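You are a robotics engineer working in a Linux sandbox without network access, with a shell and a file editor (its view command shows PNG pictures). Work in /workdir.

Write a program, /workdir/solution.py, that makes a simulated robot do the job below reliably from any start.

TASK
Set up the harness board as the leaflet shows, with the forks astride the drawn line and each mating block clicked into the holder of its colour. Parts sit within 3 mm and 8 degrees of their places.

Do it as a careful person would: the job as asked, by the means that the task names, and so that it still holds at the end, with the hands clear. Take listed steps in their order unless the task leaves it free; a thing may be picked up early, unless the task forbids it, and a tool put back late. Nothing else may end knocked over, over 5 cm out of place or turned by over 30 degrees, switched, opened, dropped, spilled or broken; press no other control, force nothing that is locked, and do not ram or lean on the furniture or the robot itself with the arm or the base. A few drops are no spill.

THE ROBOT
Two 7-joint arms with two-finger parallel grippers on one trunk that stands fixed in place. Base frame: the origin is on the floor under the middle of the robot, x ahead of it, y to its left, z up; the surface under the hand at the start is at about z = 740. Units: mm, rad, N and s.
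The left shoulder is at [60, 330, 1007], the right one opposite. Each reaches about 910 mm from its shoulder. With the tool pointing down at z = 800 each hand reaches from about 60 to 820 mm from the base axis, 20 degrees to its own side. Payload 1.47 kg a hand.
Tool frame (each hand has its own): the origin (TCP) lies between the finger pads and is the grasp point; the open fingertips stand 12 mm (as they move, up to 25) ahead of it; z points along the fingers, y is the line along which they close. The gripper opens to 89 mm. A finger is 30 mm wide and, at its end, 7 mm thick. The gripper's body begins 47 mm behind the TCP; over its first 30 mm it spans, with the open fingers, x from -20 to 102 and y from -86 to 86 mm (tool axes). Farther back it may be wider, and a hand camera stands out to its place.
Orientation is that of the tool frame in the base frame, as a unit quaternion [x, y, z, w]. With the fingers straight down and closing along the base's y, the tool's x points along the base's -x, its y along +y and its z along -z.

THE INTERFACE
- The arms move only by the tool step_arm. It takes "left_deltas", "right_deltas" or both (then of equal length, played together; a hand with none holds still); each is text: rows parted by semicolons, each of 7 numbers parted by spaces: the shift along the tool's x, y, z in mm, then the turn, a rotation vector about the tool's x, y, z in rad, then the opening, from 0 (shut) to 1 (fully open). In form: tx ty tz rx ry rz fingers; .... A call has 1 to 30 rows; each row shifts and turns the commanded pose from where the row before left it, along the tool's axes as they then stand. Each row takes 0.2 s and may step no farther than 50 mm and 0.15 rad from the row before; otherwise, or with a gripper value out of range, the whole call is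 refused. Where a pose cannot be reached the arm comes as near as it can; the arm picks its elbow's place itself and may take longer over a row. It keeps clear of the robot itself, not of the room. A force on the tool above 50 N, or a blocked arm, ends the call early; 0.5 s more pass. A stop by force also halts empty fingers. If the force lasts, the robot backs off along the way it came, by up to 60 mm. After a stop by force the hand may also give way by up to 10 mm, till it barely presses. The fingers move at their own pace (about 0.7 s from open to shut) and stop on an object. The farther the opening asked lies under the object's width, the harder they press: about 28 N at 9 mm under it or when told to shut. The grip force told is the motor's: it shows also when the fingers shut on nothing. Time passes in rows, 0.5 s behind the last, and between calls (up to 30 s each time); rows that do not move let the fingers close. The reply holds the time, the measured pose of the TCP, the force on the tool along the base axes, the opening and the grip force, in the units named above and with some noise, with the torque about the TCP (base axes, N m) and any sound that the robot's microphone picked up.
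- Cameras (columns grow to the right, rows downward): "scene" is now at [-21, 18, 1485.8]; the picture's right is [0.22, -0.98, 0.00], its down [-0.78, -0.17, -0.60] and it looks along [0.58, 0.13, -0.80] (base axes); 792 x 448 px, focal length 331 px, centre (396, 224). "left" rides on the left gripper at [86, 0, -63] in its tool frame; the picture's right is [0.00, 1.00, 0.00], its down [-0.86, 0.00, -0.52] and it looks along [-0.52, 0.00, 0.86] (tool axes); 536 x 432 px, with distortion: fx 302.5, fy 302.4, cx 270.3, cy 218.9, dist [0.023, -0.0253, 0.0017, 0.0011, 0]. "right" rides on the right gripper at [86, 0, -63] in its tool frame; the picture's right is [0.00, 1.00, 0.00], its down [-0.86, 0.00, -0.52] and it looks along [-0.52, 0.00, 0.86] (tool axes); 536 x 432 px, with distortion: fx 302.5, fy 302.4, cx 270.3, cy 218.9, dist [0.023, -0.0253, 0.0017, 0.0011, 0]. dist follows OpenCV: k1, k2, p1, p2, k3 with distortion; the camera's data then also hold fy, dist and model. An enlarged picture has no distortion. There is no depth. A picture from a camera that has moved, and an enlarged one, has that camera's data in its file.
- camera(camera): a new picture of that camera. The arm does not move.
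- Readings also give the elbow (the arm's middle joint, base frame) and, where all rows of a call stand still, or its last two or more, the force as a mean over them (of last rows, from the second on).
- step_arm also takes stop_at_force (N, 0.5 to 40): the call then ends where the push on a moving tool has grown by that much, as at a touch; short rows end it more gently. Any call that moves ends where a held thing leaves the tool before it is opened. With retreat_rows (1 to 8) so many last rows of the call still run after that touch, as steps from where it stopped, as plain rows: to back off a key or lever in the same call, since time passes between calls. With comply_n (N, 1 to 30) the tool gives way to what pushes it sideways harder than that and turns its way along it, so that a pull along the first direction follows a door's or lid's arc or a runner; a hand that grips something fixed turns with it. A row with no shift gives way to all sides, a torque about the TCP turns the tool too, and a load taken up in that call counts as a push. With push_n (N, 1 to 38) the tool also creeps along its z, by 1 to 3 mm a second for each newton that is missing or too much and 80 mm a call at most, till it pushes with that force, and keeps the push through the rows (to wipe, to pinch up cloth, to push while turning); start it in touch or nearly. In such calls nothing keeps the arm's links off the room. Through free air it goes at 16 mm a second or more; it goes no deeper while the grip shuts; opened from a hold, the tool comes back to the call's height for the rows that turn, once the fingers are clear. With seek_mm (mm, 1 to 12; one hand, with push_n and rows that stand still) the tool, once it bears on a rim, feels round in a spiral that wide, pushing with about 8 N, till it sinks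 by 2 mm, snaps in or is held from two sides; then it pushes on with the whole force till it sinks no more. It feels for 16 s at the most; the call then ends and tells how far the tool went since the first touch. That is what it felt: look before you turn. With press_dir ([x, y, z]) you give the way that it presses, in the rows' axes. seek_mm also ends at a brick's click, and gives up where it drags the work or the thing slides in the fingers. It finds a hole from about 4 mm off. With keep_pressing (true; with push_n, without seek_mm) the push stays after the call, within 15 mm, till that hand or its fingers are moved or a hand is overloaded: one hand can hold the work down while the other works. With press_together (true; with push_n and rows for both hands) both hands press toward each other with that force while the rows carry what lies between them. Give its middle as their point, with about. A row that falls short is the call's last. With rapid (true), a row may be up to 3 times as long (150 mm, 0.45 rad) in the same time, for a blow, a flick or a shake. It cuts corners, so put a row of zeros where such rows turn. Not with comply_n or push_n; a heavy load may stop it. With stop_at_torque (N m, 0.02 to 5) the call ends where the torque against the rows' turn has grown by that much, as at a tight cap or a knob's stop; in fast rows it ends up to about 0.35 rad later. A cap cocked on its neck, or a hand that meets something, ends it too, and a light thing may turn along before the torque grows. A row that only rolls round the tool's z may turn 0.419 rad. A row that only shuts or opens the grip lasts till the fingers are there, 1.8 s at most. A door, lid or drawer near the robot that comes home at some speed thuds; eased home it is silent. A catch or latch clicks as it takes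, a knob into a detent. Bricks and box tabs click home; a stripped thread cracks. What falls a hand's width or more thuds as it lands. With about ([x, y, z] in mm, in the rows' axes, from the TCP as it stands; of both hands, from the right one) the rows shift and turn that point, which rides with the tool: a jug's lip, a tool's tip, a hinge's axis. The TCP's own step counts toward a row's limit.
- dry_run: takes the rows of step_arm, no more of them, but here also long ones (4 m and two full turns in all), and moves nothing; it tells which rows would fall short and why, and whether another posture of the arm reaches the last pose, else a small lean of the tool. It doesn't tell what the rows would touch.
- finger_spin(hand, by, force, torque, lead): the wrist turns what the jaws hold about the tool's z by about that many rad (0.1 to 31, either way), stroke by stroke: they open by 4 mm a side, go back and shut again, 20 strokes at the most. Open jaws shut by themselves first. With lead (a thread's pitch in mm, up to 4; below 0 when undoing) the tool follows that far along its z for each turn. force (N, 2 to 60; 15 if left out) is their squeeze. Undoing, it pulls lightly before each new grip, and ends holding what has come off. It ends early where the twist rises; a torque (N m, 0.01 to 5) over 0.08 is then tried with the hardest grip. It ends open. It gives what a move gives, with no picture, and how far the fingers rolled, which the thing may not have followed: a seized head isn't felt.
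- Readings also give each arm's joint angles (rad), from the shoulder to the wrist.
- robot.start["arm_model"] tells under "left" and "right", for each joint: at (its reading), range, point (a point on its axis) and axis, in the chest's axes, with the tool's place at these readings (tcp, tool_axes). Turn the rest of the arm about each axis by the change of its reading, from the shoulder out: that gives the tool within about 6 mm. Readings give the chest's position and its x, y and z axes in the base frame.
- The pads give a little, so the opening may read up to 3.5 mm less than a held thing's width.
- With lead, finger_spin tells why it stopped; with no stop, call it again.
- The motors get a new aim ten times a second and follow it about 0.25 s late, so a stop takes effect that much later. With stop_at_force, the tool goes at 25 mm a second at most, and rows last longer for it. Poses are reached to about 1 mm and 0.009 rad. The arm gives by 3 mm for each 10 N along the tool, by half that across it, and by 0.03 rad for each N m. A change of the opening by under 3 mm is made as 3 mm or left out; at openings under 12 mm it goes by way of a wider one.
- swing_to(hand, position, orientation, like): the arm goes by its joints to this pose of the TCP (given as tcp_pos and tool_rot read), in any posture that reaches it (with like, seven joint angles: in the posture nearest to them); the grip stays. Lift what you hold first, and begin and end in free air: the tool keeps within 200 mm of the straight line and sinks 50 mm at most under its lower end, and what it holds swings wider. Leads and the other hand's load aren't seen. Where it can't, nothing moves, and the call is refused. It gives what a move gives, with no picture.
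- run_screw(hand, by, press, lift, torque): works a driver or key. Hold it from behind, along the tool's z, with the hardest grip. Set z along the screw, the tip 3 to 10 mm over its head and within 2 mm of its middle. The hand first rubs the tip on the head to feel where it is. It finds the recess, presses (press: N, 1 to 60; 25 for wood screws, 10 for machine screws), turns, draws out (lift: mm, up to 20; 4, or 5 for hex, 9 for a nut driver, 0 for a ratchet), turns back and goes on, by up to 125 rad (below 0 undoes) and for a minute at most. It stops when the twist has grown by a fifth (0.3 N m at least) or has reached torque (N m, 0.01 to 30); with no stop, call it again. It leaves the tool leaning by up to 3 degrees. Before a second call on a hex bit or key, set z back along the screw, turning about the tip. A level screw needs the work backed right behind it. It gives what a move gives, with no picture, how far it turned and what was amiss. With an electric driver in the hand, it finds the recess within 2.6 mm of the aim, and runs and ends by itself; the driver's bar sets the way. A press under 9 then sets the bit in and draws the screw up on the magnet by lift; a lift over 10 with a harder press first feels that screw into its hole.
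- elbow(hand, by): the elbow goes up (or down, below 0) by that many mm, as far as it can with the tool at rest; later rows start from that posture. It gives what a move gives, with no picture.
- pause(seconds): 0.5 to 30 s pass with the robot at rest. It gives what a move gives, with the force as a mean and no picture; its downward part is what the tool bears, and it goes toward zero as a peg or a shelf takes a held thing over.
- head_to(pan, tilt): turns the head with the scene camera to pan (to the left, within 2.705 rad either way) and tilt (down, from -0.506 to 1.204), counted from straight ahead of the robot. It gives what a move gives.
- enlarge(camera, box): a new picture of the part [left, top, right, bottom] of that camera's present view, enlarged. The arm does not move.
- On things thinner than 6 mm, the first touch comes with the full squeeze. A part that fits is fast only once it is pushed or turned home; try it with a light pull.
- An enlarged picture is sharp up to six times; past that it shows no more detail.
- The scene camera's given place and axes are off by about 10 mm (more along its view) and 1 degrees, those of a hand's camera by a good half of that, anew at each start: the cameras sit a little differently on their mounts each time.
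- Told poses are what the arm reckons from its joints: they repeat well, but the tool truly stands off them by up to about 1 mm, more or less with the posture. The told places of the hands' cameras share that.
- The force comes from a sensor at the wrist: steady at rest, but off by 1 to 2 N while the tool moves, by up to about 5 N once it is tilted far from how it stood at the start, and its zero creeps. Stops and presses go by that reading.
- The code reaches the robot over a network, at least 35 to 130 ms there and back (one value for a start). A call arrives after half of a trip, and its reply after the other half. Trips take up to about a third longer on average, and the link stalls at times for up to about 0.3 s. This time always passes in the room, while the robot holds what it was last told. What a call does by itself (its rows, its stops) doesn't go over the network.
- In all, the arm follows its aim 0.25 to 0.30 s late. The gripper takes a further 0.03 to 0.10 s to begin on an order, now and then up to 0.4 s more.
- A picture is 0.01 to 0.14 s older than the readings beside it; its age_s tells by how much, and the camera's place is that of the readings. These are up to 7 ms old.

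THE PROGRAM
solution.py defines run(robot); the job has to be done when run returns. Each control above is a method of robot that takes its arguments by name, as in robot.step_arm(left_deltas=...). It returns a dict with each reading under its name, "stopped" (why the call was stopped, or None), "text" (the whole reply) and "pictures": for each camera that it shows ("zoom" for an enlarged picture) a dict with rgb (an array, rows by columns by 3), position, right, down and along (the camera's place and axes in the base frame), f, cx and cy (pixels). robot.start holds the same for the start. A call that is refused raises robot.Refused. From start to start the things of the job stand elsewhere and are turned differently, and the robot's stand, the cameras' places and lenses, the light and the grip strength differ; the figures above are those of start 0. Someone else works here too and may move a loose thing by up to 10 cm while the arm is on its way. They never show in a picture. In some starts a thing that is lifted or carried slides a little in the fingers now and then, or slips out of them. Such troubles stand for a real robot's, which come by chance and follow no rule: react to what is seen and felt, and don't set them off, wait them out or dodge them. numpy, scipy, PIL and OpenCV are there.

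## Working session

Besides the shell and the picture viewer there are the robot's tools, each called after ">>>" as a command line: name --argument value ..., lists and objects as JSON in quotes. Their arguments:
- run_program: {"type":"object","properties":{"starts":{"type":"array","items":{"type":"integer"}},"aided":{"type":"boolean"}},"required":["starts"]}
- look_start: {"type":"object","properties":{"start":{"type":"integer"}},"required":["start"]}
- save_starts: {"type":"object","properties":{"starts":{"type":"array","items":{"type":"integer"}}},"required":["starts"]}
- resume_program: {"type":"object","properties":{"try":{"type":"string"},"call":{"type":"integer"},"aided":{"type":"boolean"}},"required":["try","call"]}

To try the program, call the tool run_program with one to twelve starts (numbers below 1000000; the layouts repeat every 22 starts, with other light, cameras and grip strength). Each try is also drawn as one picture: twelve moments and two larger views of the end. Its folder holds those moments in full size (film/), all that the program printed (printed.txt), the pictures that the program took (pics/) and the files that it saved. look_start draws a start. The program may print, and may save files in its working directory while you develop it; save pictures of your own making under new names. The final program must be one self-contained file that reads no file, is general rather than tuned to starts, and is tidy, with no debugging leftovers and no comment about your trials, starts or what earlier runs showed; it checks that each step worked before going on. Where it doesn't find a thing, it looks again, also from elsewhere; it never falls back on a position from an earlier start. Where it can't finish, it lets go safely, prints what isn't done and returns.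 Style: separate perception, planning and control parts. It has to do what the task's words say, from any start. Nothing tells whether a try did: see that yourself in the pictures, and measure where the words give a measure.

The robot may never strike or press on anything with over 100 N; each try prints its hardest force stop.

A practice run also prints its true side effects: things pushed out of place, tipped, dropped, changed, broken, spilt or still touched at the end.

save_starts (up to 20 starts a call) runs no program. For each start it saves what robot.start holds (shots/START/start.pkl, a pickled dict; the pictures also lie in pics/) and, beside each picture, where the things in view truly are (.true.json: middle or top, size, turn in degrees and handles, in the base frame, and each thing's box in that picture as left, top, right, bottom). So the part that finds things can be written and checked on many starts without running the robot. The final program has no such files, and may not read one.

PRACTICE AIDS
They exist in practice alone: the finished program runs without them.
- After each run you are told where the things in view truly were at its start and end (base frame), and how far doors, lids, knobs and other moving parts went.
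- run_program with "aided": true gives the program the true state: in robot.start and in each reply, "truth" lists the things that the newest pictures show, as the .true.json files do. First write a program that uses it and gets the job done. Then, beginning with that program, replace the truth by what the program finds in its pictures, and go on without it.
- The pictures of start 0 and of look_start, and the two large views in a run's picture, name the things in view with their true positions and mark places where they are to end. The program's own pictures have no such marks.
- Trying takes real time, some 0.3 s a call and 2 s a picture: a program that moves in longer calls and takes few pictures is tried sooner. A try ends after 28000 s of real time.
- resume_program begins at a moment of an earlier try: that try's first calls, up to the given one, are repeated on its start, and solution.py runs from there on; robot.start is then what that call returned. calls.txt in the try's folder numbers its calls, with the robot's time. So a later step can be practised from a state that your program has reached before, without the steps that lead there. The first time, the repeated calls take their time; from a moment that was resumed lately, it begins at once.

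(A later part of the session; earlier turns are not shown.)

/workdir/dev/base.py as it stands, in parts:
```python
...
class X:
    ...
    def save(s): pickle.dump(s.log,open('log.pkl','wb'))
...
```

>>> resume_program --try "037_start233" --call 507

```text
start 233: the program ran to its end; ended at 880 s after 0 calls; force stops 0; side effects: none; picture: runs/039_start233/film.png
truly, at the start (base frame, mm): harness board middle [481.0, -29.0, 750.0], turned -174.0 degrees; wire fork middle [704.0, 45.0, 771.0], turned -16.0 degrees; wire fork middle [365.0, 163.0, 771.0], turned -21.0 degrees; wire fork middle [726.0, 228.0, 747.0], turned 90.0 degrees; wire fork middle [495.0, 135.0, 771.0], turned -87.0 degrees; wire fork middle [669.0, -79.0, 771.0], turned 84.0 degrees; corner post middle [581.0, 315.0, 770.0], turned -52.0 degrees; corner post middle [737.0, -2.0, 770.0], turned 179.0 degrees; corner post middle [634.0, 331.0, 770.0], turned 131.0 degrees; corner post middle [750.0, 321.0, 770.0], turned 136.0 degrees; green holder middle [745.0, -299.0, 755.0], turned 160.0 degrees; red holder middle [674.0, -316.0, 755.0], turned -114.0 degrees; blue holder middle [411.0, -258.0, 755.0], turned 83.0 degrees; green mating block middle [718.0, -75.0, 749.0], turned -160.0 degrees; red mating block middle [682.0, -160.0, 749.0], turned 93.0 degrees; blue mating block middle [549.0, -399.0, 749.0], turned 72.0 degrees
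truly, at the end (base frame, mm): harness board middle [481.0, -29.0, 750.0], turned -174.0 degrees; wire fork middle [437.0, 7.0, 777.0], turned 6.0 degrees; wire fork middle [525.0, -64.0, 777.0], turned -174.0 degrees; wire fork middle [405.0, -77.0, 777.0], turned 96.0 degrees; wire fork middle [560.0, -21.0, 777.0], turned 96.0 degrees; wire fork middle [481.0, -29.0, 777.0], turned 96.0 degrees; corner post middle [529.0, -104.0, 776.0], turned 95.0 degrees; corner post middle [441.0, -33.0, 776.0], turned 6.0 degrees; corner post middle [521.0, -25.0, 776.0], turned 93.0 degrees; corner post middle [608.0, -96.0, 776.0], turned 95.0 degrees; green holder middle [413.0, 44.0, 761.0], turned 6.0 degrees; red holder middle [598.0, 3.0, 761.0], turned -84.0 degrees; blue holder middle [368.0, -101.0, 761.0], turned 96.0 degrees; green mating block middle [413.0, 44.0, 780.0], turned 6.0 degrees; red mating block middle [598.0, 3.0, 780.0], turned 96.0 degrees; blue mating block middle [539.0, -380.0, 755.0], turned -180.0 degrees
clock: 880.0
left_tcp_pos: [230.7, 519.8, 1080.3]
left_tool_rot: [0.0, 1.0, -0.003, 0.002]
left_wrist_force: [-0.7, 0.2, 0.5]
left_wrist_torque: [-0.04, -0.11, 0.01]
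left_width: 35.2
left_grip_force: 0.1
left_joint angles: [-0.812, -0.763, -0.021, 2.349, -0.009, 1.555, 2.316]
left_elbow: [-54.0, 212.0, 1255.1]
right_tcp_pos: [539.7, -376.0, 835.8]
right_tool_rot: [0.705, 0.71, 0.001, 0.0]
right_wrist_force: [0.3, -0.2, -0.3]
right_wrist_torque: [0.03, 0.02, -0.01]
right_width: 15.6
right_grip_force: 0.1
right_joint angles: [-0.084, 0.223, -0.012, 2.171, 0.003, 0.747, -1.676]
right_elbow: [174.9, -339.9, 1281.1]
right joints allow a turn about the tool's z of: [4.887, -1.396]
chest position: [-0.0, -0.0, 1007.1]
chest axes: [[1.0, 0.0, 0.0], [0.0, 1.0, 0.0], [0.0, 0.0, 1.0]]
head pan, tilt: [0.0, 0.918]
stopped in row 5 (right hand): the held thing left the tool; the commanded pose is now the measured one
stopped: stopped in row 5 (right hand): the held thing left the tool; the commanded pose is now the measured one
```

```bash
cd /workdir && cp dev/final_v2.py solution.py && cmp solution.py runs/037_start240/solution.py && echo restored
```

```text
restored
```

>>> run_program --starts '[243,244,245,246,247,248,249,250,251,252]'

```text
start 243: the program ran to its end; ended at 1054 s after 592 calls; force stops 0; side effects: none; picture: runs/040_start243/film.png
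truly, at the start (base frame, mm): harness board middle [525.0, -101.0, 750.0], turned 1.0 degrees; wire fork middle [516.0, 62.0, 747.0], turned -26.0 degrees; wire fork middle [440.0, 174.0, 771.0], turned 97.0 degrees; wire fork middle [730.0, 58.0, 771.0], turned 175.0 degrees; wire fork middle [424.0, 79.0, 771.0], turned 15.0 degrees; wire fork middle [518.0, 305.0, 771.0], turned 85.0 degrees; corner post middle [275.0, 51.0, 770.0], turned 124.0 degrees; corner post middle [771.0, 187.0, 770.0], turned 145.0 degrees; corner post middle [641.0, 260.0, 770.0], turned 23.0 degrees; corner post middle [377.0, 38.0, 770.0], turned -117.0 degrees; green holder middle [799.0, -403.0, 755.0], turned 29.0 degrees; red holder middle [563.0, -506.0, 755.0], turned 141.0 degrees; blue holder middle [421.0, -276.0, 755.0], turned -65.0 degrees; green mating block middle [433.0, -356.0, 749.0], turned 0.0 degrees; red mating block middle [673.0, -358.0, 749.0], turned 175.0 degrees; blue mating block middle [548.0, -424.0, 749.0], turned 27.0 degrees
truly, at the end (base frame, mm): harness board middle [525.0, -101.0, 750.0], turned 1.0 degrees; wire fork middle [445.0, -103.0, 777.0], turned 96.0 degrees; wire fork middle [567.0, -140.0, 777.0], turned -179.0 degrees; wire fork middle [485.0, -62.0, 777.0], turned -179.0 degrees; wire fork middle [604.0, -59.0, 777.0], turned 91.0 degrees; wire fork middle [526.0, -101.0, 777.0], turned 91.0 degrees; corner post middle [483.0, -22.0, 776.0], turned -90.0 degrees; corner post middle [404.0, -24.0, 776.0], turned 2.0 degrees; corner post middle [565.0, -100.0, 776.0], turned 91.0 degrees; corner post middle [486.0, -102.0, 776.0], turned 180.0 degrees; green holder middle [588.0, -180.0, 761.0], turned -178.0 degrees; red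 holder middle [406.0, -124.0, 761.0], turned 92.0 degrees; blue holder middle [644.0, -38.0, 761.0], turned -88.0 degrees; green mating block middle [588.0, -180.0, 780.0], turned -178.0 degrees; red mating block middle [406.0, -124.0, 780.0], turned 92.0 degrees; blue mating block middle [644.0, -38.0, 780.0], turned -88.0 degrees
Setback: the left arm was stopped on its way.
The board is set up.

start 244: the program ran to its end; ended at 850 s after 469 calls; force stops 0; side effects: none; picture: runs/040_start244/film.png
truly, at the start (base frame, mm): harness board middle [604.0, 75.0, 750.0], turned -92.0 degrees; wire fork middle [373.0, 393.0, 771.0], turned -3.0 degrees; wire fork middle [438.0, 100.0, 771.0], turned 101.0 degrees; wire fork middle [738.0, 332.0, 771.0], turned 167.0 degrees; wire fork middle [357.0, 214.0, 771.0], turned -30.0 degrees; wire fork middle [693.0, 269.0, 771.0], turned 61.0 degrees; corner post middle [636.0, 417.0, 770.0], turned 102.0 degrees; corner post middle [744.0, 229.0, 770.0], turned -25.0 degrees; corner post middle [448.0, 175.0, 770.0], turned 137.0 degrees; corner post middle [520.0, 455.0, 770.0], turned -120.0 degrees; green holder middle [765.0, -187.0, 758.0], turned -43.0 degrees; red holder middle [425.0, -48.0, 755.0], turned -114.0 degrees; blue holder middle [372.0, 59.0, 755.0], turned -18.0 degrees; green mating block middle [304.0, -56.0, 749.0], turned 129.0 degrees; red mating block middle [431.0, -122.0, 749.0], turned 39.0 degrees; blue mating block middle [690.0, -276.0, 749.0], turned -100.0 degrees
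truly, at the end (base frame, mm): harness board middle [603.0, 75.0, 750.0], turned -92.0 degrees; wire fork middle [562.0, 36.0, 777.0], turned 89.0 degrees; wire fork middle [641.0, -6.0, 777.0], turned 178.0 degrees; wire fork middle [606.0, 155.0, 777.0], turned 179.0 degrees; wire fork middle [603.0, 75.0, 777.0], turned -1.0 degrees; wire fork middle [644.0, 114.0, 777.0], turned -92.0 degrees; corner post middle [687.0, 192.0, 776.0], turned -92.0 degrees; corner post middle [604.0, 115.0, 776.0], turned -92.0 degrees; corner post middle [602.0, 35.0, 776.0], turned 88.0 degrees; corner post middle [684.0, 112.0, 776.0], turned 178.0 degrees; green holder middle [522.0, 17.0, 761.0], turned -92.0 degrees; red holder middle [587.0, 196.0, 761.0], turned 178.0 degrees; blue holder middle [660.0, -46.0, 761.0], turned 178.0 degrees; green mating block middle [522.0, 17.0, 780.0], turned 88.0 degrees; red mating block middle [587.0, 196.0, 780.0], turned 178.0 degrees; blue mating block middle [660.0, -46.0, 780.0], turned 179.0 degrees
The board is set up.

start 245: the program ran to its end; ended at 1099 s after 614 calls; force stops 0; side effects: none; picture: runs/040_start245/film.png
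truly, at the start (base frame, mm): harness board middle [587.0, -60.0, 750.0], turned -90.0 degrees; wire fork middle [412.0, 32.0, 771.0], turned -5.0 degrees; wire fork middle [309.0, -55.0, 771.0], turned 127.0 degrees; wire fork middle [417.0, -76.0, 771.0], turned -176.0 degrees; wire fork middle [730.0, -98.0, 771.0], turned 103.0 degrees; wire fork middle [673.0, 283.0, 771.0], turned -89.0 degrees; corner post middle [354.0, 171.0, 770.0], turned -116.0 degrees; corner post middle [611.0, 246.0, 770.0], turned 40.0 degrees; corner post middle [513.0, 270.0, 770.0], turned -76.0 degrees; corner post middle [743.0, 54.0, 770.0], turned -158.0 degrees; green holder middle [784.0, -335.0, 755.0], turned -67.0 degrees; red holder middle [516.0, -385.0, 753.0], turned -176.0 degrees; blue holder middle [362.0, -360.0, 753.0], turned 128.0 degrees; green mating block middle [727.0, -168.0, 749.0], turned 28.0 degrees; red mating block middle [598.0, -408.0, 749.0], turned 33.0 degrees; blue mating block middle [401.0, -132.0, 749.0], turned -48.0 degrees
truly, at the end (base frame, mm): harness board middle [587.0, -60.0, 750.0], turned -90.0 degrees; wire fork middle [587.0, 20.0, 777.0], turned 0.0 degrees; wire fork middle [587.0, -60.0, 777.0], turned 0.0 degrees; wire fork middle [628.0, -139.0, 777.0], turned -180.0 degrees; wire fork middle [547.0, -100.0, 777.0], turned -90.0 degrees; wire fork middle [627.0, -20.0, 777.0], turned -90.0 degrees; corner post middle [667.0, -19.0, 776.0], turned 89.0 degrees; corner post middle [587.0, -20.0, 776.0], turned 0.0 degrees; corner post middle [667.0, 60.0, 776.0], turned 180.0 degrees; corner post middle [587.0, -100.0, 776.0], turned 179.0 degrees; green holder middle [507.0, -120.0, 761.0], turned -90.0 degrees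; red holder middle [567.0, 60.0, 761.0], turned 0.0 degrees; blue holder middle [648.0, -179.0, 761.0], turned 0.0 degrees; green mating block middle [507.0, -120.0, 780.0], turned 91.0 degrees; red mating block middle [567.0, 60.0, 780.0], turned 0.0 degrees; blue mating block middle [648.0, -179.0, 780.0], turned 180.0 degrees
Setback: the fingers missed a block.
The board is set up.

start 246: the program ran to its end; ended at 871 s after 497 calls; force stops 0; side effects: none; picture: runs/040_start246/film.png
truly, at the start (base frame, mm): harness board middle [488.0, 67.0, 750.0], turned -1.0 degrees; wire fork middle [557.0, 205.0, 771.0], turned -131.0 degrees; wire fork middle [376.0, 248.0, 771.0], turned -87.0 degrees; wire fork middle [688.0, 378.0, 771.0], turned -178.0 degrees; wire fork middle [720.0, 210.0, 771.0], turned 10.0 degrees; wire fork middle [729.0, 325.0, 771.0], turned -177.0 degrees; corner post middle [508.0, 387.0, 770.0], turned -64.0 degrees; corner post middle [814.0, 314.0, 770.0], turned -164.0 degrees; corner post middle [636.0, 365.0, 770.0], turned -48.0 degrees; corner post middle [439.0, 264.0, 770.0], turned 46.0 degrees; green holder middle [434.0, -223.0, 755.0], turned -95.0 degrees; red holder middle [457.0, -91.0, 755.0], turned 123.0 degrees; blue holder middle [556.0, -315.0, 755.0], turned 110.0 degrees; green mating block middle [704.0, -314.0, 749.0], turned -119.0 degrees; red mating block middle [711.0, -84.0, 749.0], turned -134.0 degrees; blue mating block middle [641.0, -280.0, 749.0], turned -177.0 degrees
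truly, at the end (base frame, mm): harness board middle [488.0, 67.0, 750.0], turned -1.0 degrees; wire fork middle [528.0, 25.0, 777.0], turned -2.0 degrees; wire fork middle [570.0, 105.0, 777.0], turned 89.0 degrees; wire fork middle [489.0, 66.0, 777.0], turned 89.0 degrees; wire fork middle [409.0, 69.0, 777.0], turned 89.0 degrees; wire fork middle [450.0, 107.0, 777.0], turned -1.0 degrees; corner post middle [529.0, 65.0, 776.0], turned -93.0 degrees; corner post middle [371.0, 149.0, 776.0], turned -1.0 degrees; corner post middle [451.0, 148.0, 776.0], turned 0.0 degrees; corner post middle [449.0, 67.0, 776.0], turned 1.0 degrees; green holder middle [547.0, -15.0, 761.0], turned -1.0 degrees; red holder middle [368.0, 50.0, 761.0], turned 88.0 degrees; blue holder middle [610.0, 123.0, 761.0], turned 89.0 degrees; green mating block middle [547.0, -15.0, 780.0], turned 179.0 degrees; red mating block middle [368.0, 50.0, 780.0], turned 88.0 degrees; blue mating block middle [610.0, 123.0, 780.0], turned -91.0 degrees
The board is set up.

start 247: the program ran to its end; ended at 1558 s after 888 calls; force stops 0; side effects: none; picture: runs/040_start247/film.png
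truly, at the start (base frame, mm): harness board middle [579.0, 117.0, 750.0], turned -91.0 degrees; wire fork middle [498.0, 454.0, 771.0], turned 104.0 degrees; wire fork middle [379.0, 336.0, 771.0], turned 32.0 degrees; wire fork middle [741.0, 344.0, 771.0], turned 153.0 degrees; wire fork middle [435.0, 295.0, 771.0], turned -62.0 degrees; wire fork middle [372.0, 64.0, 771.0], turned -25.0 degrees; corner post middle [646.0, 426.0, 770.0], turned -62.0 degrees; corner post middle [424.0, 188.0, 770.0], turned 86.0 degrees; corner post middle [404.0, 440.0, 770.0], turned -34.0 degrees; corner post middle [724.0, 132.0, 770.0], turned -43.0 degrees; green holder middle [482.0, -336.0, 755.0], turned -94.0 degrees; red holder middle [692.0, -297.0, 755.0], turned -127.0 degrees; blue holder middle [799.0, -175.0, 755.0], turned -2.0 degrees; green mating block middle [720.0, 43.0, 749.0], turned -150.0 degrees; red mating block middle [304.0, 27.0, 749.0], turned -131.0 degrees; blue mating block middle [686.0, -224.0, 749.0], turned -43.0 degrees
truly, at the end (base frame, mm): harness board middle [579.0, 117.0, 750.0], turned -91.0 degrees; wire fork middle [617.0, 36.0, 777.0], turned 178.0 degrees; wire fork middle [581.0, 197.0, 777.0], turned -1.0 degrees; wire fork middle [579.0, 117.0, 777.0], turned 179.0 degrees; wire fork middle [620.0, 156.0, 777.0], turned 89.0 degrees; wire fork middle [538.0, 78.0, 777.0], turned 89.0 degrees; corner post middle [660.0, 155.0, 776.0], turned 89.0 degrees; corner post middle [662.0, 235.0, 776.0], turned 89.0 degrees; corner post middle [578.0, 77.0, 776.0], turned 86.0 degrees; corner post middle [580.0, 157.0, 776.0], turned -90.0 degrees; green holder middle [498.0, 59.0, 761.0], turned -91.0 degrees; red holder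 middle [562.0, 238.0, 761.0], turned -1.0 degrees; blue holder middle [637.0, -4.0, 761.0], turned 179.0 degrees; green mating block middle [498.0, 59.0, 780.0], turned 89.0 degrees; red mating block middle [562.0, 238.0, 780.0], turned 178.0 degrees; blue mating block middle [637.0, -4.0, 780.0], turned 179.0 degrees
Setback: the left arm was stopped on its way.
Setback: the left arm was stopped on its way.
Setback: the fingers missed a holder.
Setback: the right hand was stopped as it rose.
The board is set up.

start 248: the program ran to its end; ended at 880 s after 519 calls; force stops 0; side effects: none; picture: runs/040_start248/film.png
truly, at the start (base frame, mm): harness board middle [687.0, 90.0, 750.0], turned -90.0 degrees; wire fork middle [822.0, 264.0, 771.0], turned 16.0 degrees; wire fork middle [624.0, 432.0, 771.0], turned 54.0 degrees; wire fork middle [769.0, 416.0, 771.0], turned -144.0 degrees; wire fork middle [427.0, 226.0, 771.0], turned -132.0 degrees; wire fork middle [723.0, 433.0, 771.0], turned 73.0 degrees; corner post middle [540.0, 261.0, 770.0], turned -125.0 degrees; corner post middle [494.0, 147.0, 770.0], turned 136.0 degrees; corner post middle [842.0, 319.0, 770.0], turned 54.0 degrees; corner post middle [493.0, 311.0, 770.0], turned -107.0 degrees; green holder middle [451.0, 34.0, 755.0], turned 81.0 degrees; red holder middle [487.0, -169.0, 755.0], turned 83.0 degrees; blue holder middle [591.0, -245.0, 755.0], turned -142.0 degrees; green mating block middle [833.0, 47.0, 749.0], turned -119.0 degrees; red mating block middle [832.0, -260.0, 749.0], turned 105.0 degrees; blue mating block middle [503.0, -27.0, 749.0], turned 25.0 degrees
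truly, at the end (base frame, mm): harness board middle [687.0, 90.0, 750.0], turned -90.0 degrees; wire fork middle [687.0, 170.0, 777.0], turned 0.0 degrees; wire fork middle [727.0, 130.0, 777.0], turned -90.0 degrees; wire fork middle [647.0, 50.0, 777.0], turned -90.0 degrees; wire fork middle [727.0, 10.0, 777.0], turned 0.0 degrees; wire fork middle [687.0, 90.0, 777.0], turned 0.0 degrees; corner post middle [687.0, 50.0, 776.0], turned 88.0 degrees; corner post middle [767.0, 130.0, 776.0], turned -89.0 degrees; corner post middle [687.0, 130.0, 776.0], turned -1.0 degrees; corner post middle [767.0, 210.0, 776.0], turned 90.0 degrees; green holder middle [607.0, 30.0, 761.0], turned 90.0 degrees; red holder middle [667.0, 210.0, 761.0], turned 0.0 degrees; blue holder middle [746.0, -31.0, 761.0], turned -180.0 degrees; green mating block middle [607.0, 30.0, 780.0], turned 90.0 degrees; red mating block middle [667.0, 210.0, 780.0], turned 0.0 degrees; blue mating block middle [746.0, -31.0, 780.0], turned 180.0 degrees
The board is set up.

start 249: the program ran to its end; ended at 1043 s after 607 calls; force stops 0; side effects: none; picture: runs/040_start249/film.png
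truly, at the start (base frame, mm): harness board middle [509.0, 74.0, 750.0], turned 1.0 degrees; wire fork middle [517.0, 231.0, 771.0], turned 14.0 degrees; wire fork middle [404.0, 343.0, 771.0], turned -159.0 degrees; wire fork middle [578.0, 448.0, 771.0], turned -105.0 degrees; wire fork middle [620.0, 408.0, 771.0], turned 138.0 degrees; wire fork middle [688.0, 214.0, 771.0], turned -43.0 degrees; corner post middle [744.0, 79.0, 770.0], turned 136.0 degrees; corner post middle [392.0, 240.0, 770.0], turned 111.0 degrees; corner post middle [378.0, 295.0, 770.0], turned 141.0 degrees; corner post middle [743.0, 194.0, 770.0], turned -165.0 degrees; green holder middle [411.0, -80.0, 755.0], turned 5.0 degrees; red holder middle [539.0, -345.0, 755.0], turned -46.0 degrees; blue holder middle [640.0, -219.0, 755.0], turned 27.0 degrees; green mating block middle [607.0, -299.0, 749.0], turned -59.0 degrees; red mating block middle [744.0, 22.0, 749.0], turned -135.0 degrees; blue mating block middle [319.0, -28.0, 749.0], turned 54.0 degrees
truly, at the end (base frame, mm): harness board middle [509.0, 74.0, 750.0], turned 1.0 degrees; wire fork middle [588.0, 116.0, 777.0], turned -89.0 degrees; wire fork middle [429.0, 72.0, 777.0], turned 91.0 degrees; wire fork middle [509.0, 74.0, 777.0], turned -89.0 degrees; wire fork middle [468.0, 113.0, 777.0], turned 1.0 degrees; wire fork middle [550.0, 35.0, 777.0], turned 1.0 degrees; corner post middle [469.0, 74.0, 776.0], turned 2.0 degrees; corner post middle [549.0, 76.0, 776.0], turned 1.0 degrees; corner post middle [387.0, 151.0, 776.0], turned 180.0 degrees; corner post middle [467.0, 153.0, 776.0], turned 1.0 degrees; green holder middle [571.0, -4.0, 761.0], turned -179.0 degrees; red holder middle [390.0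, 52.0, 761.0], turned -89.0 degrees; blue holder middle [627.0, 137.0, 761.0], turned -89.0 degrees; green mating block middle [571.0, -4.0, 780.0], turned -179.0 degrees; red mating block middle [390.0, 52.0, 780.0], turned 91.0 degrees; blue mating block middle [627.0, 137.0, 780.0], turned -89.0 degrees
Setback: the fingers missed a holder.
The board is set up.

start 250: the program ran to its end; ended at 925 s after 533 calls; force stops 0; side effects: none; picture: runs/040_start250/film.png
truly, at the start (base frame, mm): harness board middle [587.0, -60.0, 750.0], turned -90.0 degrees; wire fork middle [750.0, 91.0, 771.0], turned -14.0 degrees; wire fork middle [413.0, 189.0, 771.0], turned -32.0 degrees; wire fork middle [735.0, 225.0, 771.0], turned 68.0 degrees; wire fork middle [583.0, 335.0, 752.0], turned -92.0 degrees; wire fork middle [750.0, 48.0, 771.0], turned -78.0 degrees; corner post middle [562.0, 277.0, 750.0], turned 61.0 degrees; corner post middle [433.0, 8.0, 770.0], turned -96.0 degrees; corner post middle [374.0, 40.0, 770.0], turned 139.0 degrees; corner post middle [402.0, 230.0, 770.0], turned 178.0 degrees; green holder middle [535.0, -396.0, 755.0], turned -167.0 degrees; red holder middle [730.0, -82.0, 755.0], turned -127.0 degrees; blue holder middle [404.0, -108.0, 755.0], turned -131.0 degrees; green mating block middle [774.0, -330.0, 749.0], turned -148.0 degrees; red mating block middle [746.0, -178.0, 749.0], turned 12.0 degrees; blue mating block middle [428.0, -419.0, 749.0], turned 125.0 degrees
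truly, at the end (base frame, mm): harness board middle [587.0, -60.0, 750.0], turned -90.0 degrees; wire fork middle [587.0, -60.0, 777.0], turned 0.0 degrees; wire fork middle [627.0, -20.0, 777.0], turned -91.0 degrees; wire fork middle [587.0, 21.0, 777.0], turned 0.0 degrees; wire fork middle [547.0, -100.0, 777.0], turned 90.0 degrees; wire fork middle [627.0, -139.0, 777.0], turned 0.0 degrees; corner post middle [587.0, -100.0, 776.0], turned -180.0 degrees; corner post middle [667.0, -20.0, 776.0], turned -180.0 degrees; corner post middle [667.0, 60.0, 776.0], turned -180.0 degrees; corner post middle [587.0, -20.0, 776.0], turned -90.0 degrees; green holder middle [507.0, -120.0, 761.0], turned 90.0 degrees; red holder middle [567.0, 60.0, 761.0], turned -180.0 degrees; blue holder middle [647.0, -180.0, 761.0], turned 0.0 degrees; green mating block middle [507.0, -120.0, 780.0], turned -90.0 degrees; red mating block middle [567.0, 60.0, 780.0], turned 0.0 degrees; blue mating block middle [647.0, -180.0, 780.0], turned -180.0 degrees
The board is set up.

start 251: the program ran to its end; ended at 870 s after 511 calls; force stops 0; side effects: none; picture: runs/040_start251/film.png
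truly, at the start (base frame, mm): harness board middle [593.0, 7.0, 750.0], turned -89.0 degrees; wire fork middle [408.0, 145.0, 771.0], turned 159.0 degrees; wire fork middle [659.0, 344.0, 771.0], turned -74.0 degrees; wire fork middle [357.0, 113.0, 771.0], turned 150.0 degrees; wire fork middle [411.0, 24.0, 771.0], turned -63.0 degrees; wire fork middle [559.0, 327.0, 771.0], turned 48.0 degrees; corner post middle [439.0, -79.0, 770.0], turned 100.0 degrees; corner post middle [790.0, 242.0, 770.0], turned -89.0 degrees; corner post middle [714.0, 325.0, 770.0], turned -96.0 degrees; corner post middle [734.0, 91.0, 770.0], turned 10.0 degrees; green holder middle [411.0, -198.0, 755.0], turned 167.0 degrees; red holder middle [544.0, -354.0, 755.0], turned 102.0 degrees; blue holder middle [617.0, -369.0, 755.0], turned -9.0 degrees; green mating block middle [770.0, -340.0, 749.0], turned -125.0 degrees; red mating block middle [734.0, 6.0, 749.0], turned 80.0 degrees; blue mating block middle [446.0, -134.0, 749.0], turned -114.0 degrees
truly, at the end (base frame, mm): harness board middle [594.0, 7.0, 750.0], turned -89.0 degrees; wire fork middle [592.0, 87.0, 777.0], turned 2.0 degrees; wire fork middle [633.0, 48.0, 777.0], turned -88.0 degrees; wire fork middle [555.0, -34.0, 777.0], turned 92.0 degrees; wire fork middle [636.0, -72.0, 777.0], turned 2.0 degrees; wire fork middle [594.0, 7.0, 777.0], turned 1.0 degrees; corner post middle [673.0, 49.0, 776.0], turned 0.0 degrees; corner post middle [593.0, 47.0, 776.0], turned -180.0 degrees; corner post middle [671.0, 128.0, 776.0], turned 92.0 degrees; corner post middle [595.0, -33.0, 776.0], turned -87.0 degrees; green holder middle [515.0, -55.0, 761.0], turned -89.0 degrees; red holder middle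 [571.0, 126.0, 761.0], turned -178.0 degrees; blue holder middle [657.0, -112.0, 761.0], turned -179.0 degrees; green mating block middle [515.0, -55.0, 780.0], turned -89.0 degrees; red mating block middle [571.0, 126.0, 780.0], turned 2.0 degrees; blue mating block middle [657.0, -112.0, 780.0], turned 1.0 degrees
The board is set up.

start 252: the program ran to its end; ended at 808 s after 480 calls; force stops 0; side effects: none; picture: runs/040_start252/film.png
truly, at the start (base frame, mm): harness board middle [637.0, 40.0, 750.0], turned -90.0 degrees; wire fork middle [766.0, 352.0, 771.0], turned 79.0 degrees; wire fork middle [482.0, 277.0, 771.0], turned 164.0 degrees; wire fork middle [475.0, 123.0, 771.0], turned 16.0 degrees; wire fork middle [662.0, 375.0, 771.0], turned -154.0 degrees; wire fork middle [390.0, 344.0, 771.0], turned 109.0 degrees; corner post middle [577.0, 359.0, 770.0], turned 111.0 degrees; corner post middle [771.0, 189.0, 770.0], turned -50.0 degrees; corner post middle [779.0, 98.0, 770.0], turned -103.0 degrees; corner post middle [720.0, 403.0, 770.0], turned 27.0 degrees; green holder middle [778.0, -186.0, 755.0], turned 128.0 degrees; red holder middle [432.0, -189.0, 755.0], turned 72.0 degrees; blue holder middle [516.0, -347.0, 755.0], turned -100.0 degrees; green mating block middle [505.0, -275.0, 749.0], turned 18.0 degrees; red mating block middle [692.0, -281.0, 749.0], turned 30.0 degrees; blue mating block middle [588.0, -305.0, 749.0], turned -177.0 degrees
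truly, at the end (base frame, mm): harness board middle [637.0, 40.0, 750.0], turned -90.0 degrees; wire fork middle [597.0, 0.0, 777.0], turned -89.0 degrees; wire fork middle [637.0, 40.0, 777.0], turned -180.0 degrees; wire fork middle [677.0, -40.0, 777.0], turned 0.0 degrees; wire fork middle [677.0, 80.0, 777.0], turned -90.0 degrees; wire fork middle [637.0, 120.0, 777.0], turned 179.0 degrees; corner post middle [717.0, 80.0, 776.0], turned -91.0 degrees; corner post middle [637.0, 0.0, 776.0], turned 179.0 degrees; corner post middle [637.0, 80.0, 776.0], turned -180.0 degrees; corner post middle [717.0, 160.0, 776.0], turned -2.0 degrees; green holder middle [557.0, -20.0, 761.0], turned -90.0 degrees; red holder middle [617.0, 160.0, 761.0], turned 0.0 degrees; blue holder middle [697.0, -80.0, 761.0], turned -180.0 degrees; green mating block middle [557.0, -20.0, 780.0], turned 90.0 degrees; red mating block middle [617.0, 160.0, 780.0], turned 180.0 degrees; blue mating block middle [697.0, -80.0, 780.0], turned -180.0 degrees
The board is set up.
```

```bash
cd /workdir && cat > dev/chk040.py <<'E'
import numpy as np
D={
243:((525,-101,1),[(445,-103,96),(567,-140,-179),(485,-62,-179),(604,-59,91),(526,-101,91)],[(483,-22),(404,-24),(565,-100),(486,-102)],[(588,-180,-178),(406,-124,92),(644,-38,-88)]),
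244:((603,75,-92),[(562,36,89),(641,-6,178),(606,155,179),(603,75,-1),(644,114,-92)],[(687,192),(604,115),(602,35),(684,112)],[(522,17,-92),(587,196,178),(660,-46,178)]),
245:((587,-60,-90),[(587,20,0),(587,-60,0),(628,-139,-180),(547,-100,-90),(627,-20,-90)],[(667,-19),(587,-20),(667,60),(587,-100)],[(507,-120,-90),(567,60,0),(648,-179,0)]),
246:((488,67,-1),[(528,25,-2),(570,105,89),(489,66,89),(409,69,89),(450,107,-1)],[(529,65),(371,149),(451,148),(449,67)],[(547,-15,-1),(368,50,88),(610,123,89)]),
247:((579,117,-91),[(617,36,178),(581,197,-1),(579,117,179),(620,156,89),(538,78,89)],[(660,155),(662,235),(578,77),(580,157)],[(498,59,-91),(562,238,-1),(637,-4,179)]),
248:((687,90,-90),[(687,170,0),(727,130,-90),(647,50,-90),(727,10,0),(687,90,0)],[(687,50),(767,130),(687,130),(767,210)],[(607,30,90),(667,210,0),(746,-31,-180)]),
249:((509,74,1),[(588,116,-89),(429,72,91),(509,74,-89),(468,113,1),(550,35,1)],[(469,74),(549,76),(387,151),(467,153)],[(571,-4,-179),(390,52,-89),(627,137,-89)]),
250:((587,-60,-90),[(587,-60,0),(627,-20,-91),(587,21,0),(547,-100,90),(627,-139,0)],[(587,-100),(667,-20),(667,60),(587,-20)],[(507,-120,90),(567,60,-180),(647,-180,0)]),
251:((594,7,-89),[(592,87,2),(633,48,-88),(555,-34,92),(636,-72,2),(594,7,1)],[(673,49),(593,47),(671,128),(595,-33)],[(515,-55,-89),(571,126,-178),(657,-112,-179)]),
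252:((637,40,-90),[(597,0,-89),(637,40,-180),(677,-40,0),(677,80,-90),(637,120,179)],[(717,80),(637,0),(637,80),(717,160)],[(557,-20,-90),(617,160,0),(697,-80,-180)])}
F=[(-80,0,90),(40,-40,0),(-40,40,0),(80,40,90),(0,0,90)];P=[(-40,80),(-120,80),(40,0),(-40,0)];H=[(60,-80,0),(-120,-20,90),(120,60,90)]
for s,(b,f,p,h) in D.items():
    a=np.radians(b[2]);R=np.array([[np.cos(a),np.sin(a)],[-np.sin(a),np.cos(a)]])
    e=[];g=[]
    for got,plan,ordered in((f,F,0),(p,P,0),(h,H,1)):
        used=set()
        for i,x in enumerate(got):
            q=R@(np.array(x[:2])-b[:2]); d=[np.hypot(*(q-t[:2])) for t in plan]; k=i if ordered else int(np.argmin(d)); used.add(k); e.append(d[k])
            if len(x)>2: g.append(abs((x[2]-b[2]-plan[k][2]+90)%180-90))
        assert len(used)==len(plan)
    print(s,'max mm %.1f'%max(e),'max deg',max(g))
E
python3 dev/chk040.py
python3 - <<'E'
import os,re
from PIL import Image, ImageDraw
rows=[]
for s in (243,247):
    ps=sorted(p for p in os.listdir(f'runs/040_start{s}/pics') if p.endswith('.png'))
    idx=[i for i,p in enumerate(ps) if 'scene' in p][2:]
    for i in idx: rows.append((s,[ps[i-1],ps[i],ps[i+1]]))
print(rows)
W,H=470,290
im=Image.new('RGB',(W*3,H*len(rows)),'white'); d=ImageDraw.Draw(im)
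for r,(s,ns) in enumerate(rows):
    for c,n in enumerate(ns):
        p=Image.open(f'runs/040_start{s}/pics/{n}').convert('RGB'); p.thumbnail((W,H)); im.paste(p,(c*W,r*H)); d.text((c*W+4,r*H+4),f'{s} {n}',fill='red')
im.save('dev/stops040.png')
E
cmp solution.py dev/final_v2.py && echo final-in-place
```

```text
243 max mm 1.6 max deg 5
244 max mm 1.6 max deg 1
245 max mm 1.4 max deg 0
246 max mm 2.1 max deg 1
247 max mm 1.1 max deg 1
248 max mm 1.4 max deg 0
249 max mm 1.3 max deg 0
250 max mm 1.0 max deg 1
251 max mm 1.1 max deg 1
252 max mm 0.0 max deg 1
[(243, ['094_zoom.png', '102_scene.png', '103_zoom.png']), (247, ['197_zoom.png', '205_scene.png', '206_zoom.png']), (247, ['374_zoom.png', '380_scene.png', '381_zoom.png']), (247, ['503_zoom.png', '515_scene.png', '516_zoom.png']), (247, ['628_right.png', '638_scene.png', '639_zoom.png']), (247, ['702_zoom.png', '715_scene.png', '716_zoom.png'])]
final-in-place
```

View /workdir/dev/stops040.png

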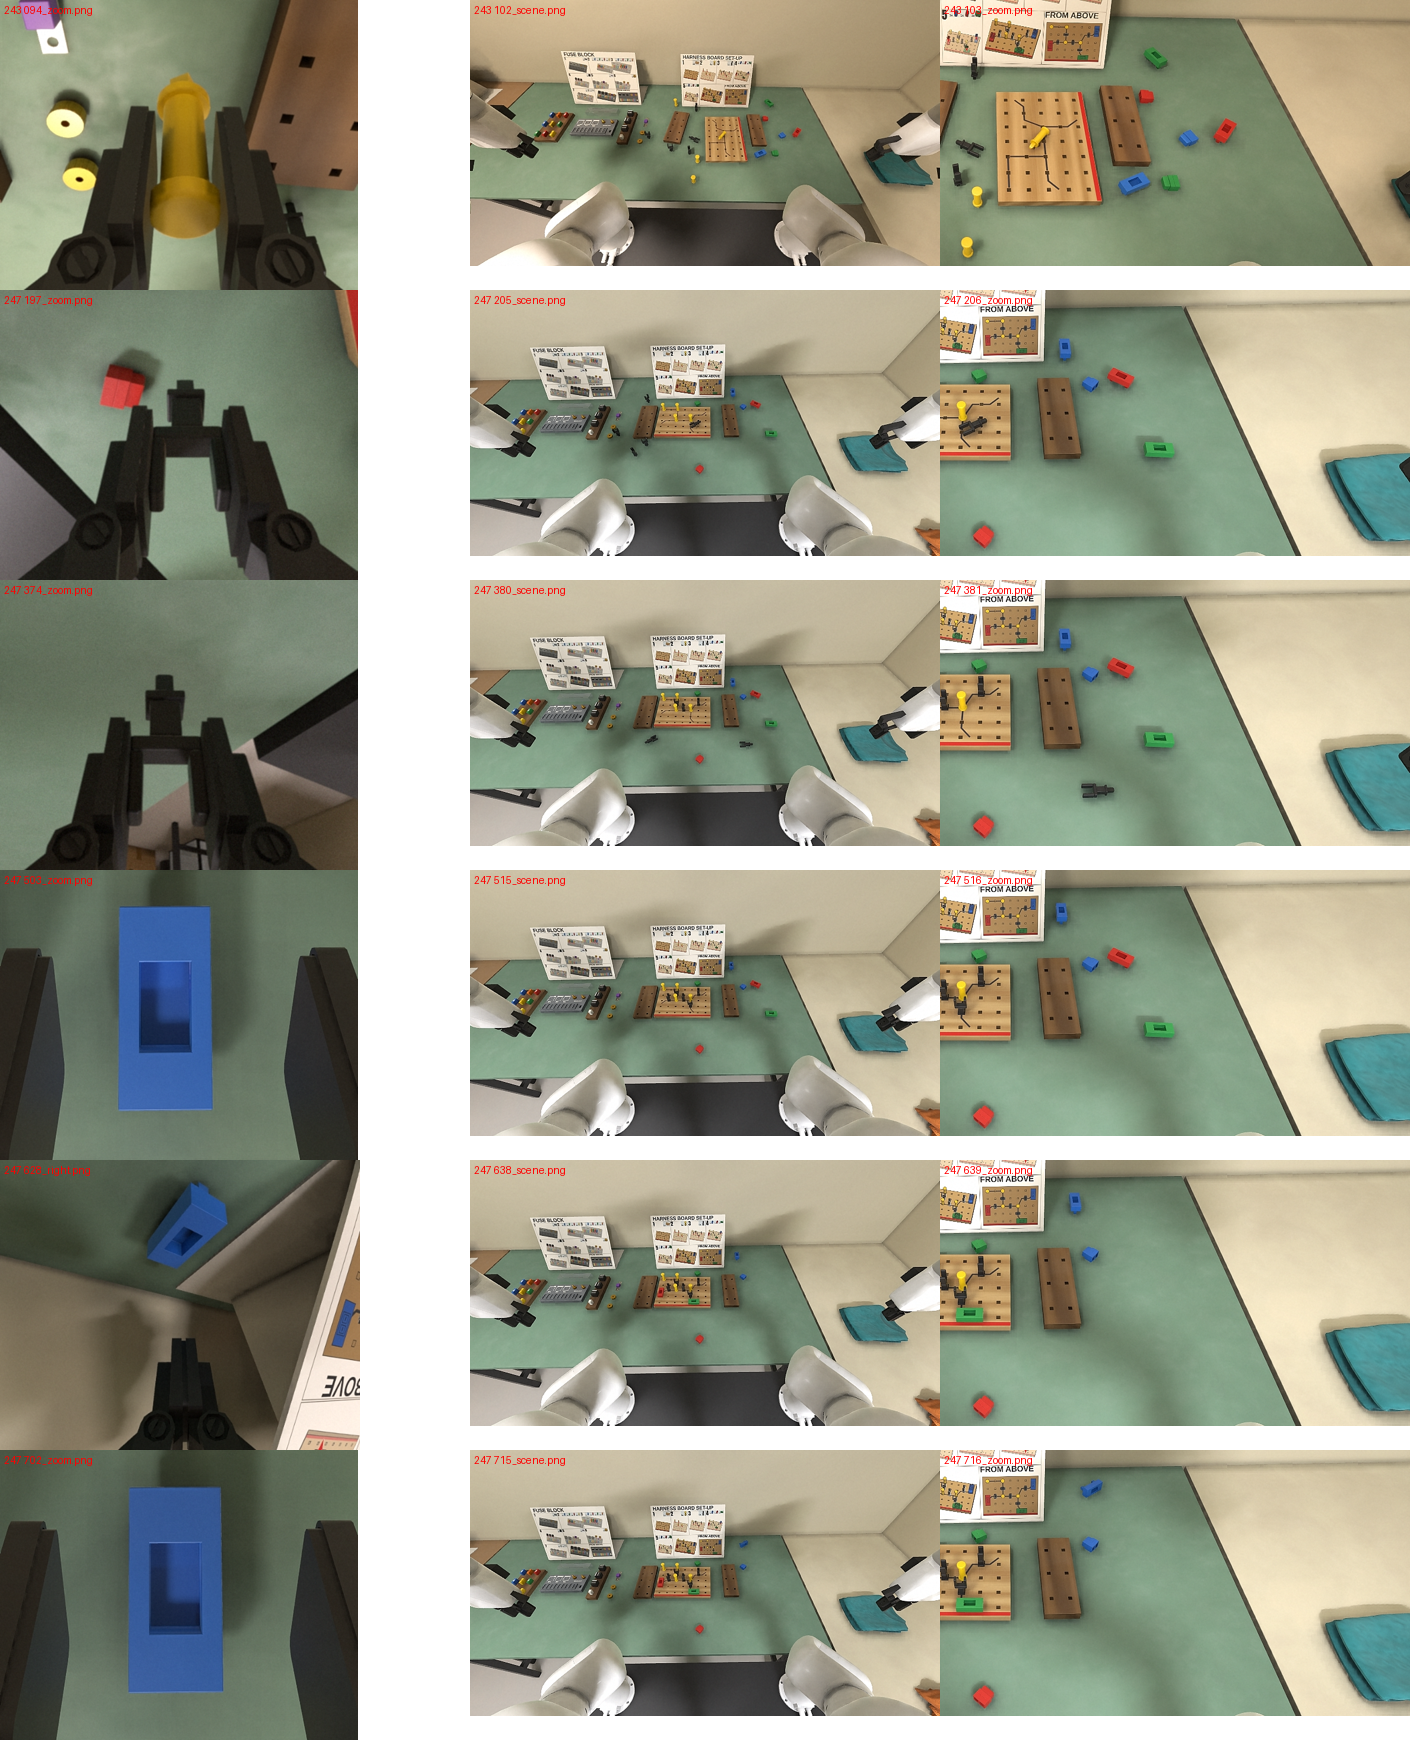

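View /workdir/runs/040_start247/film.png

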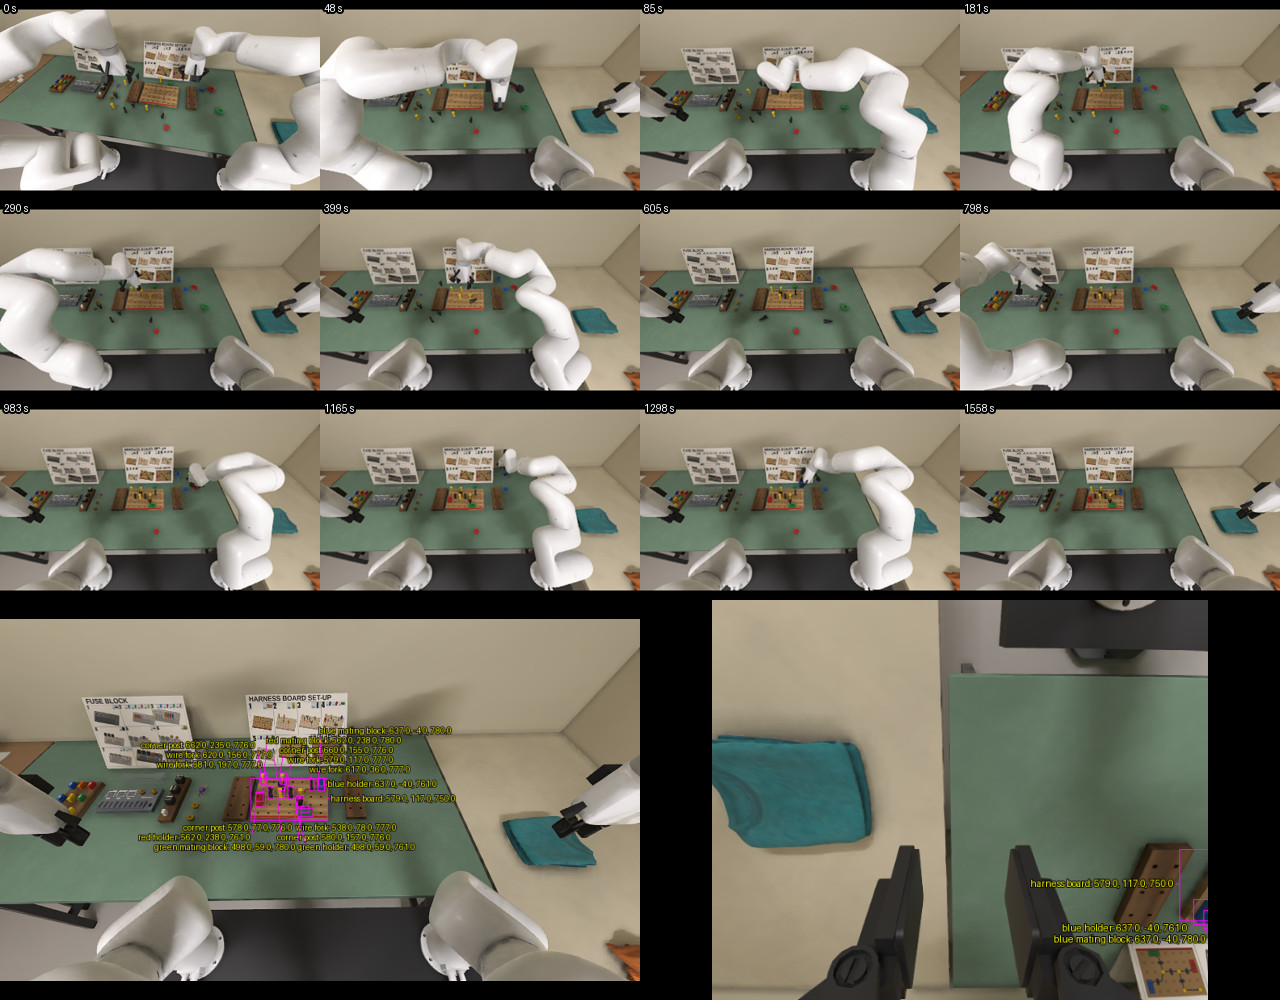

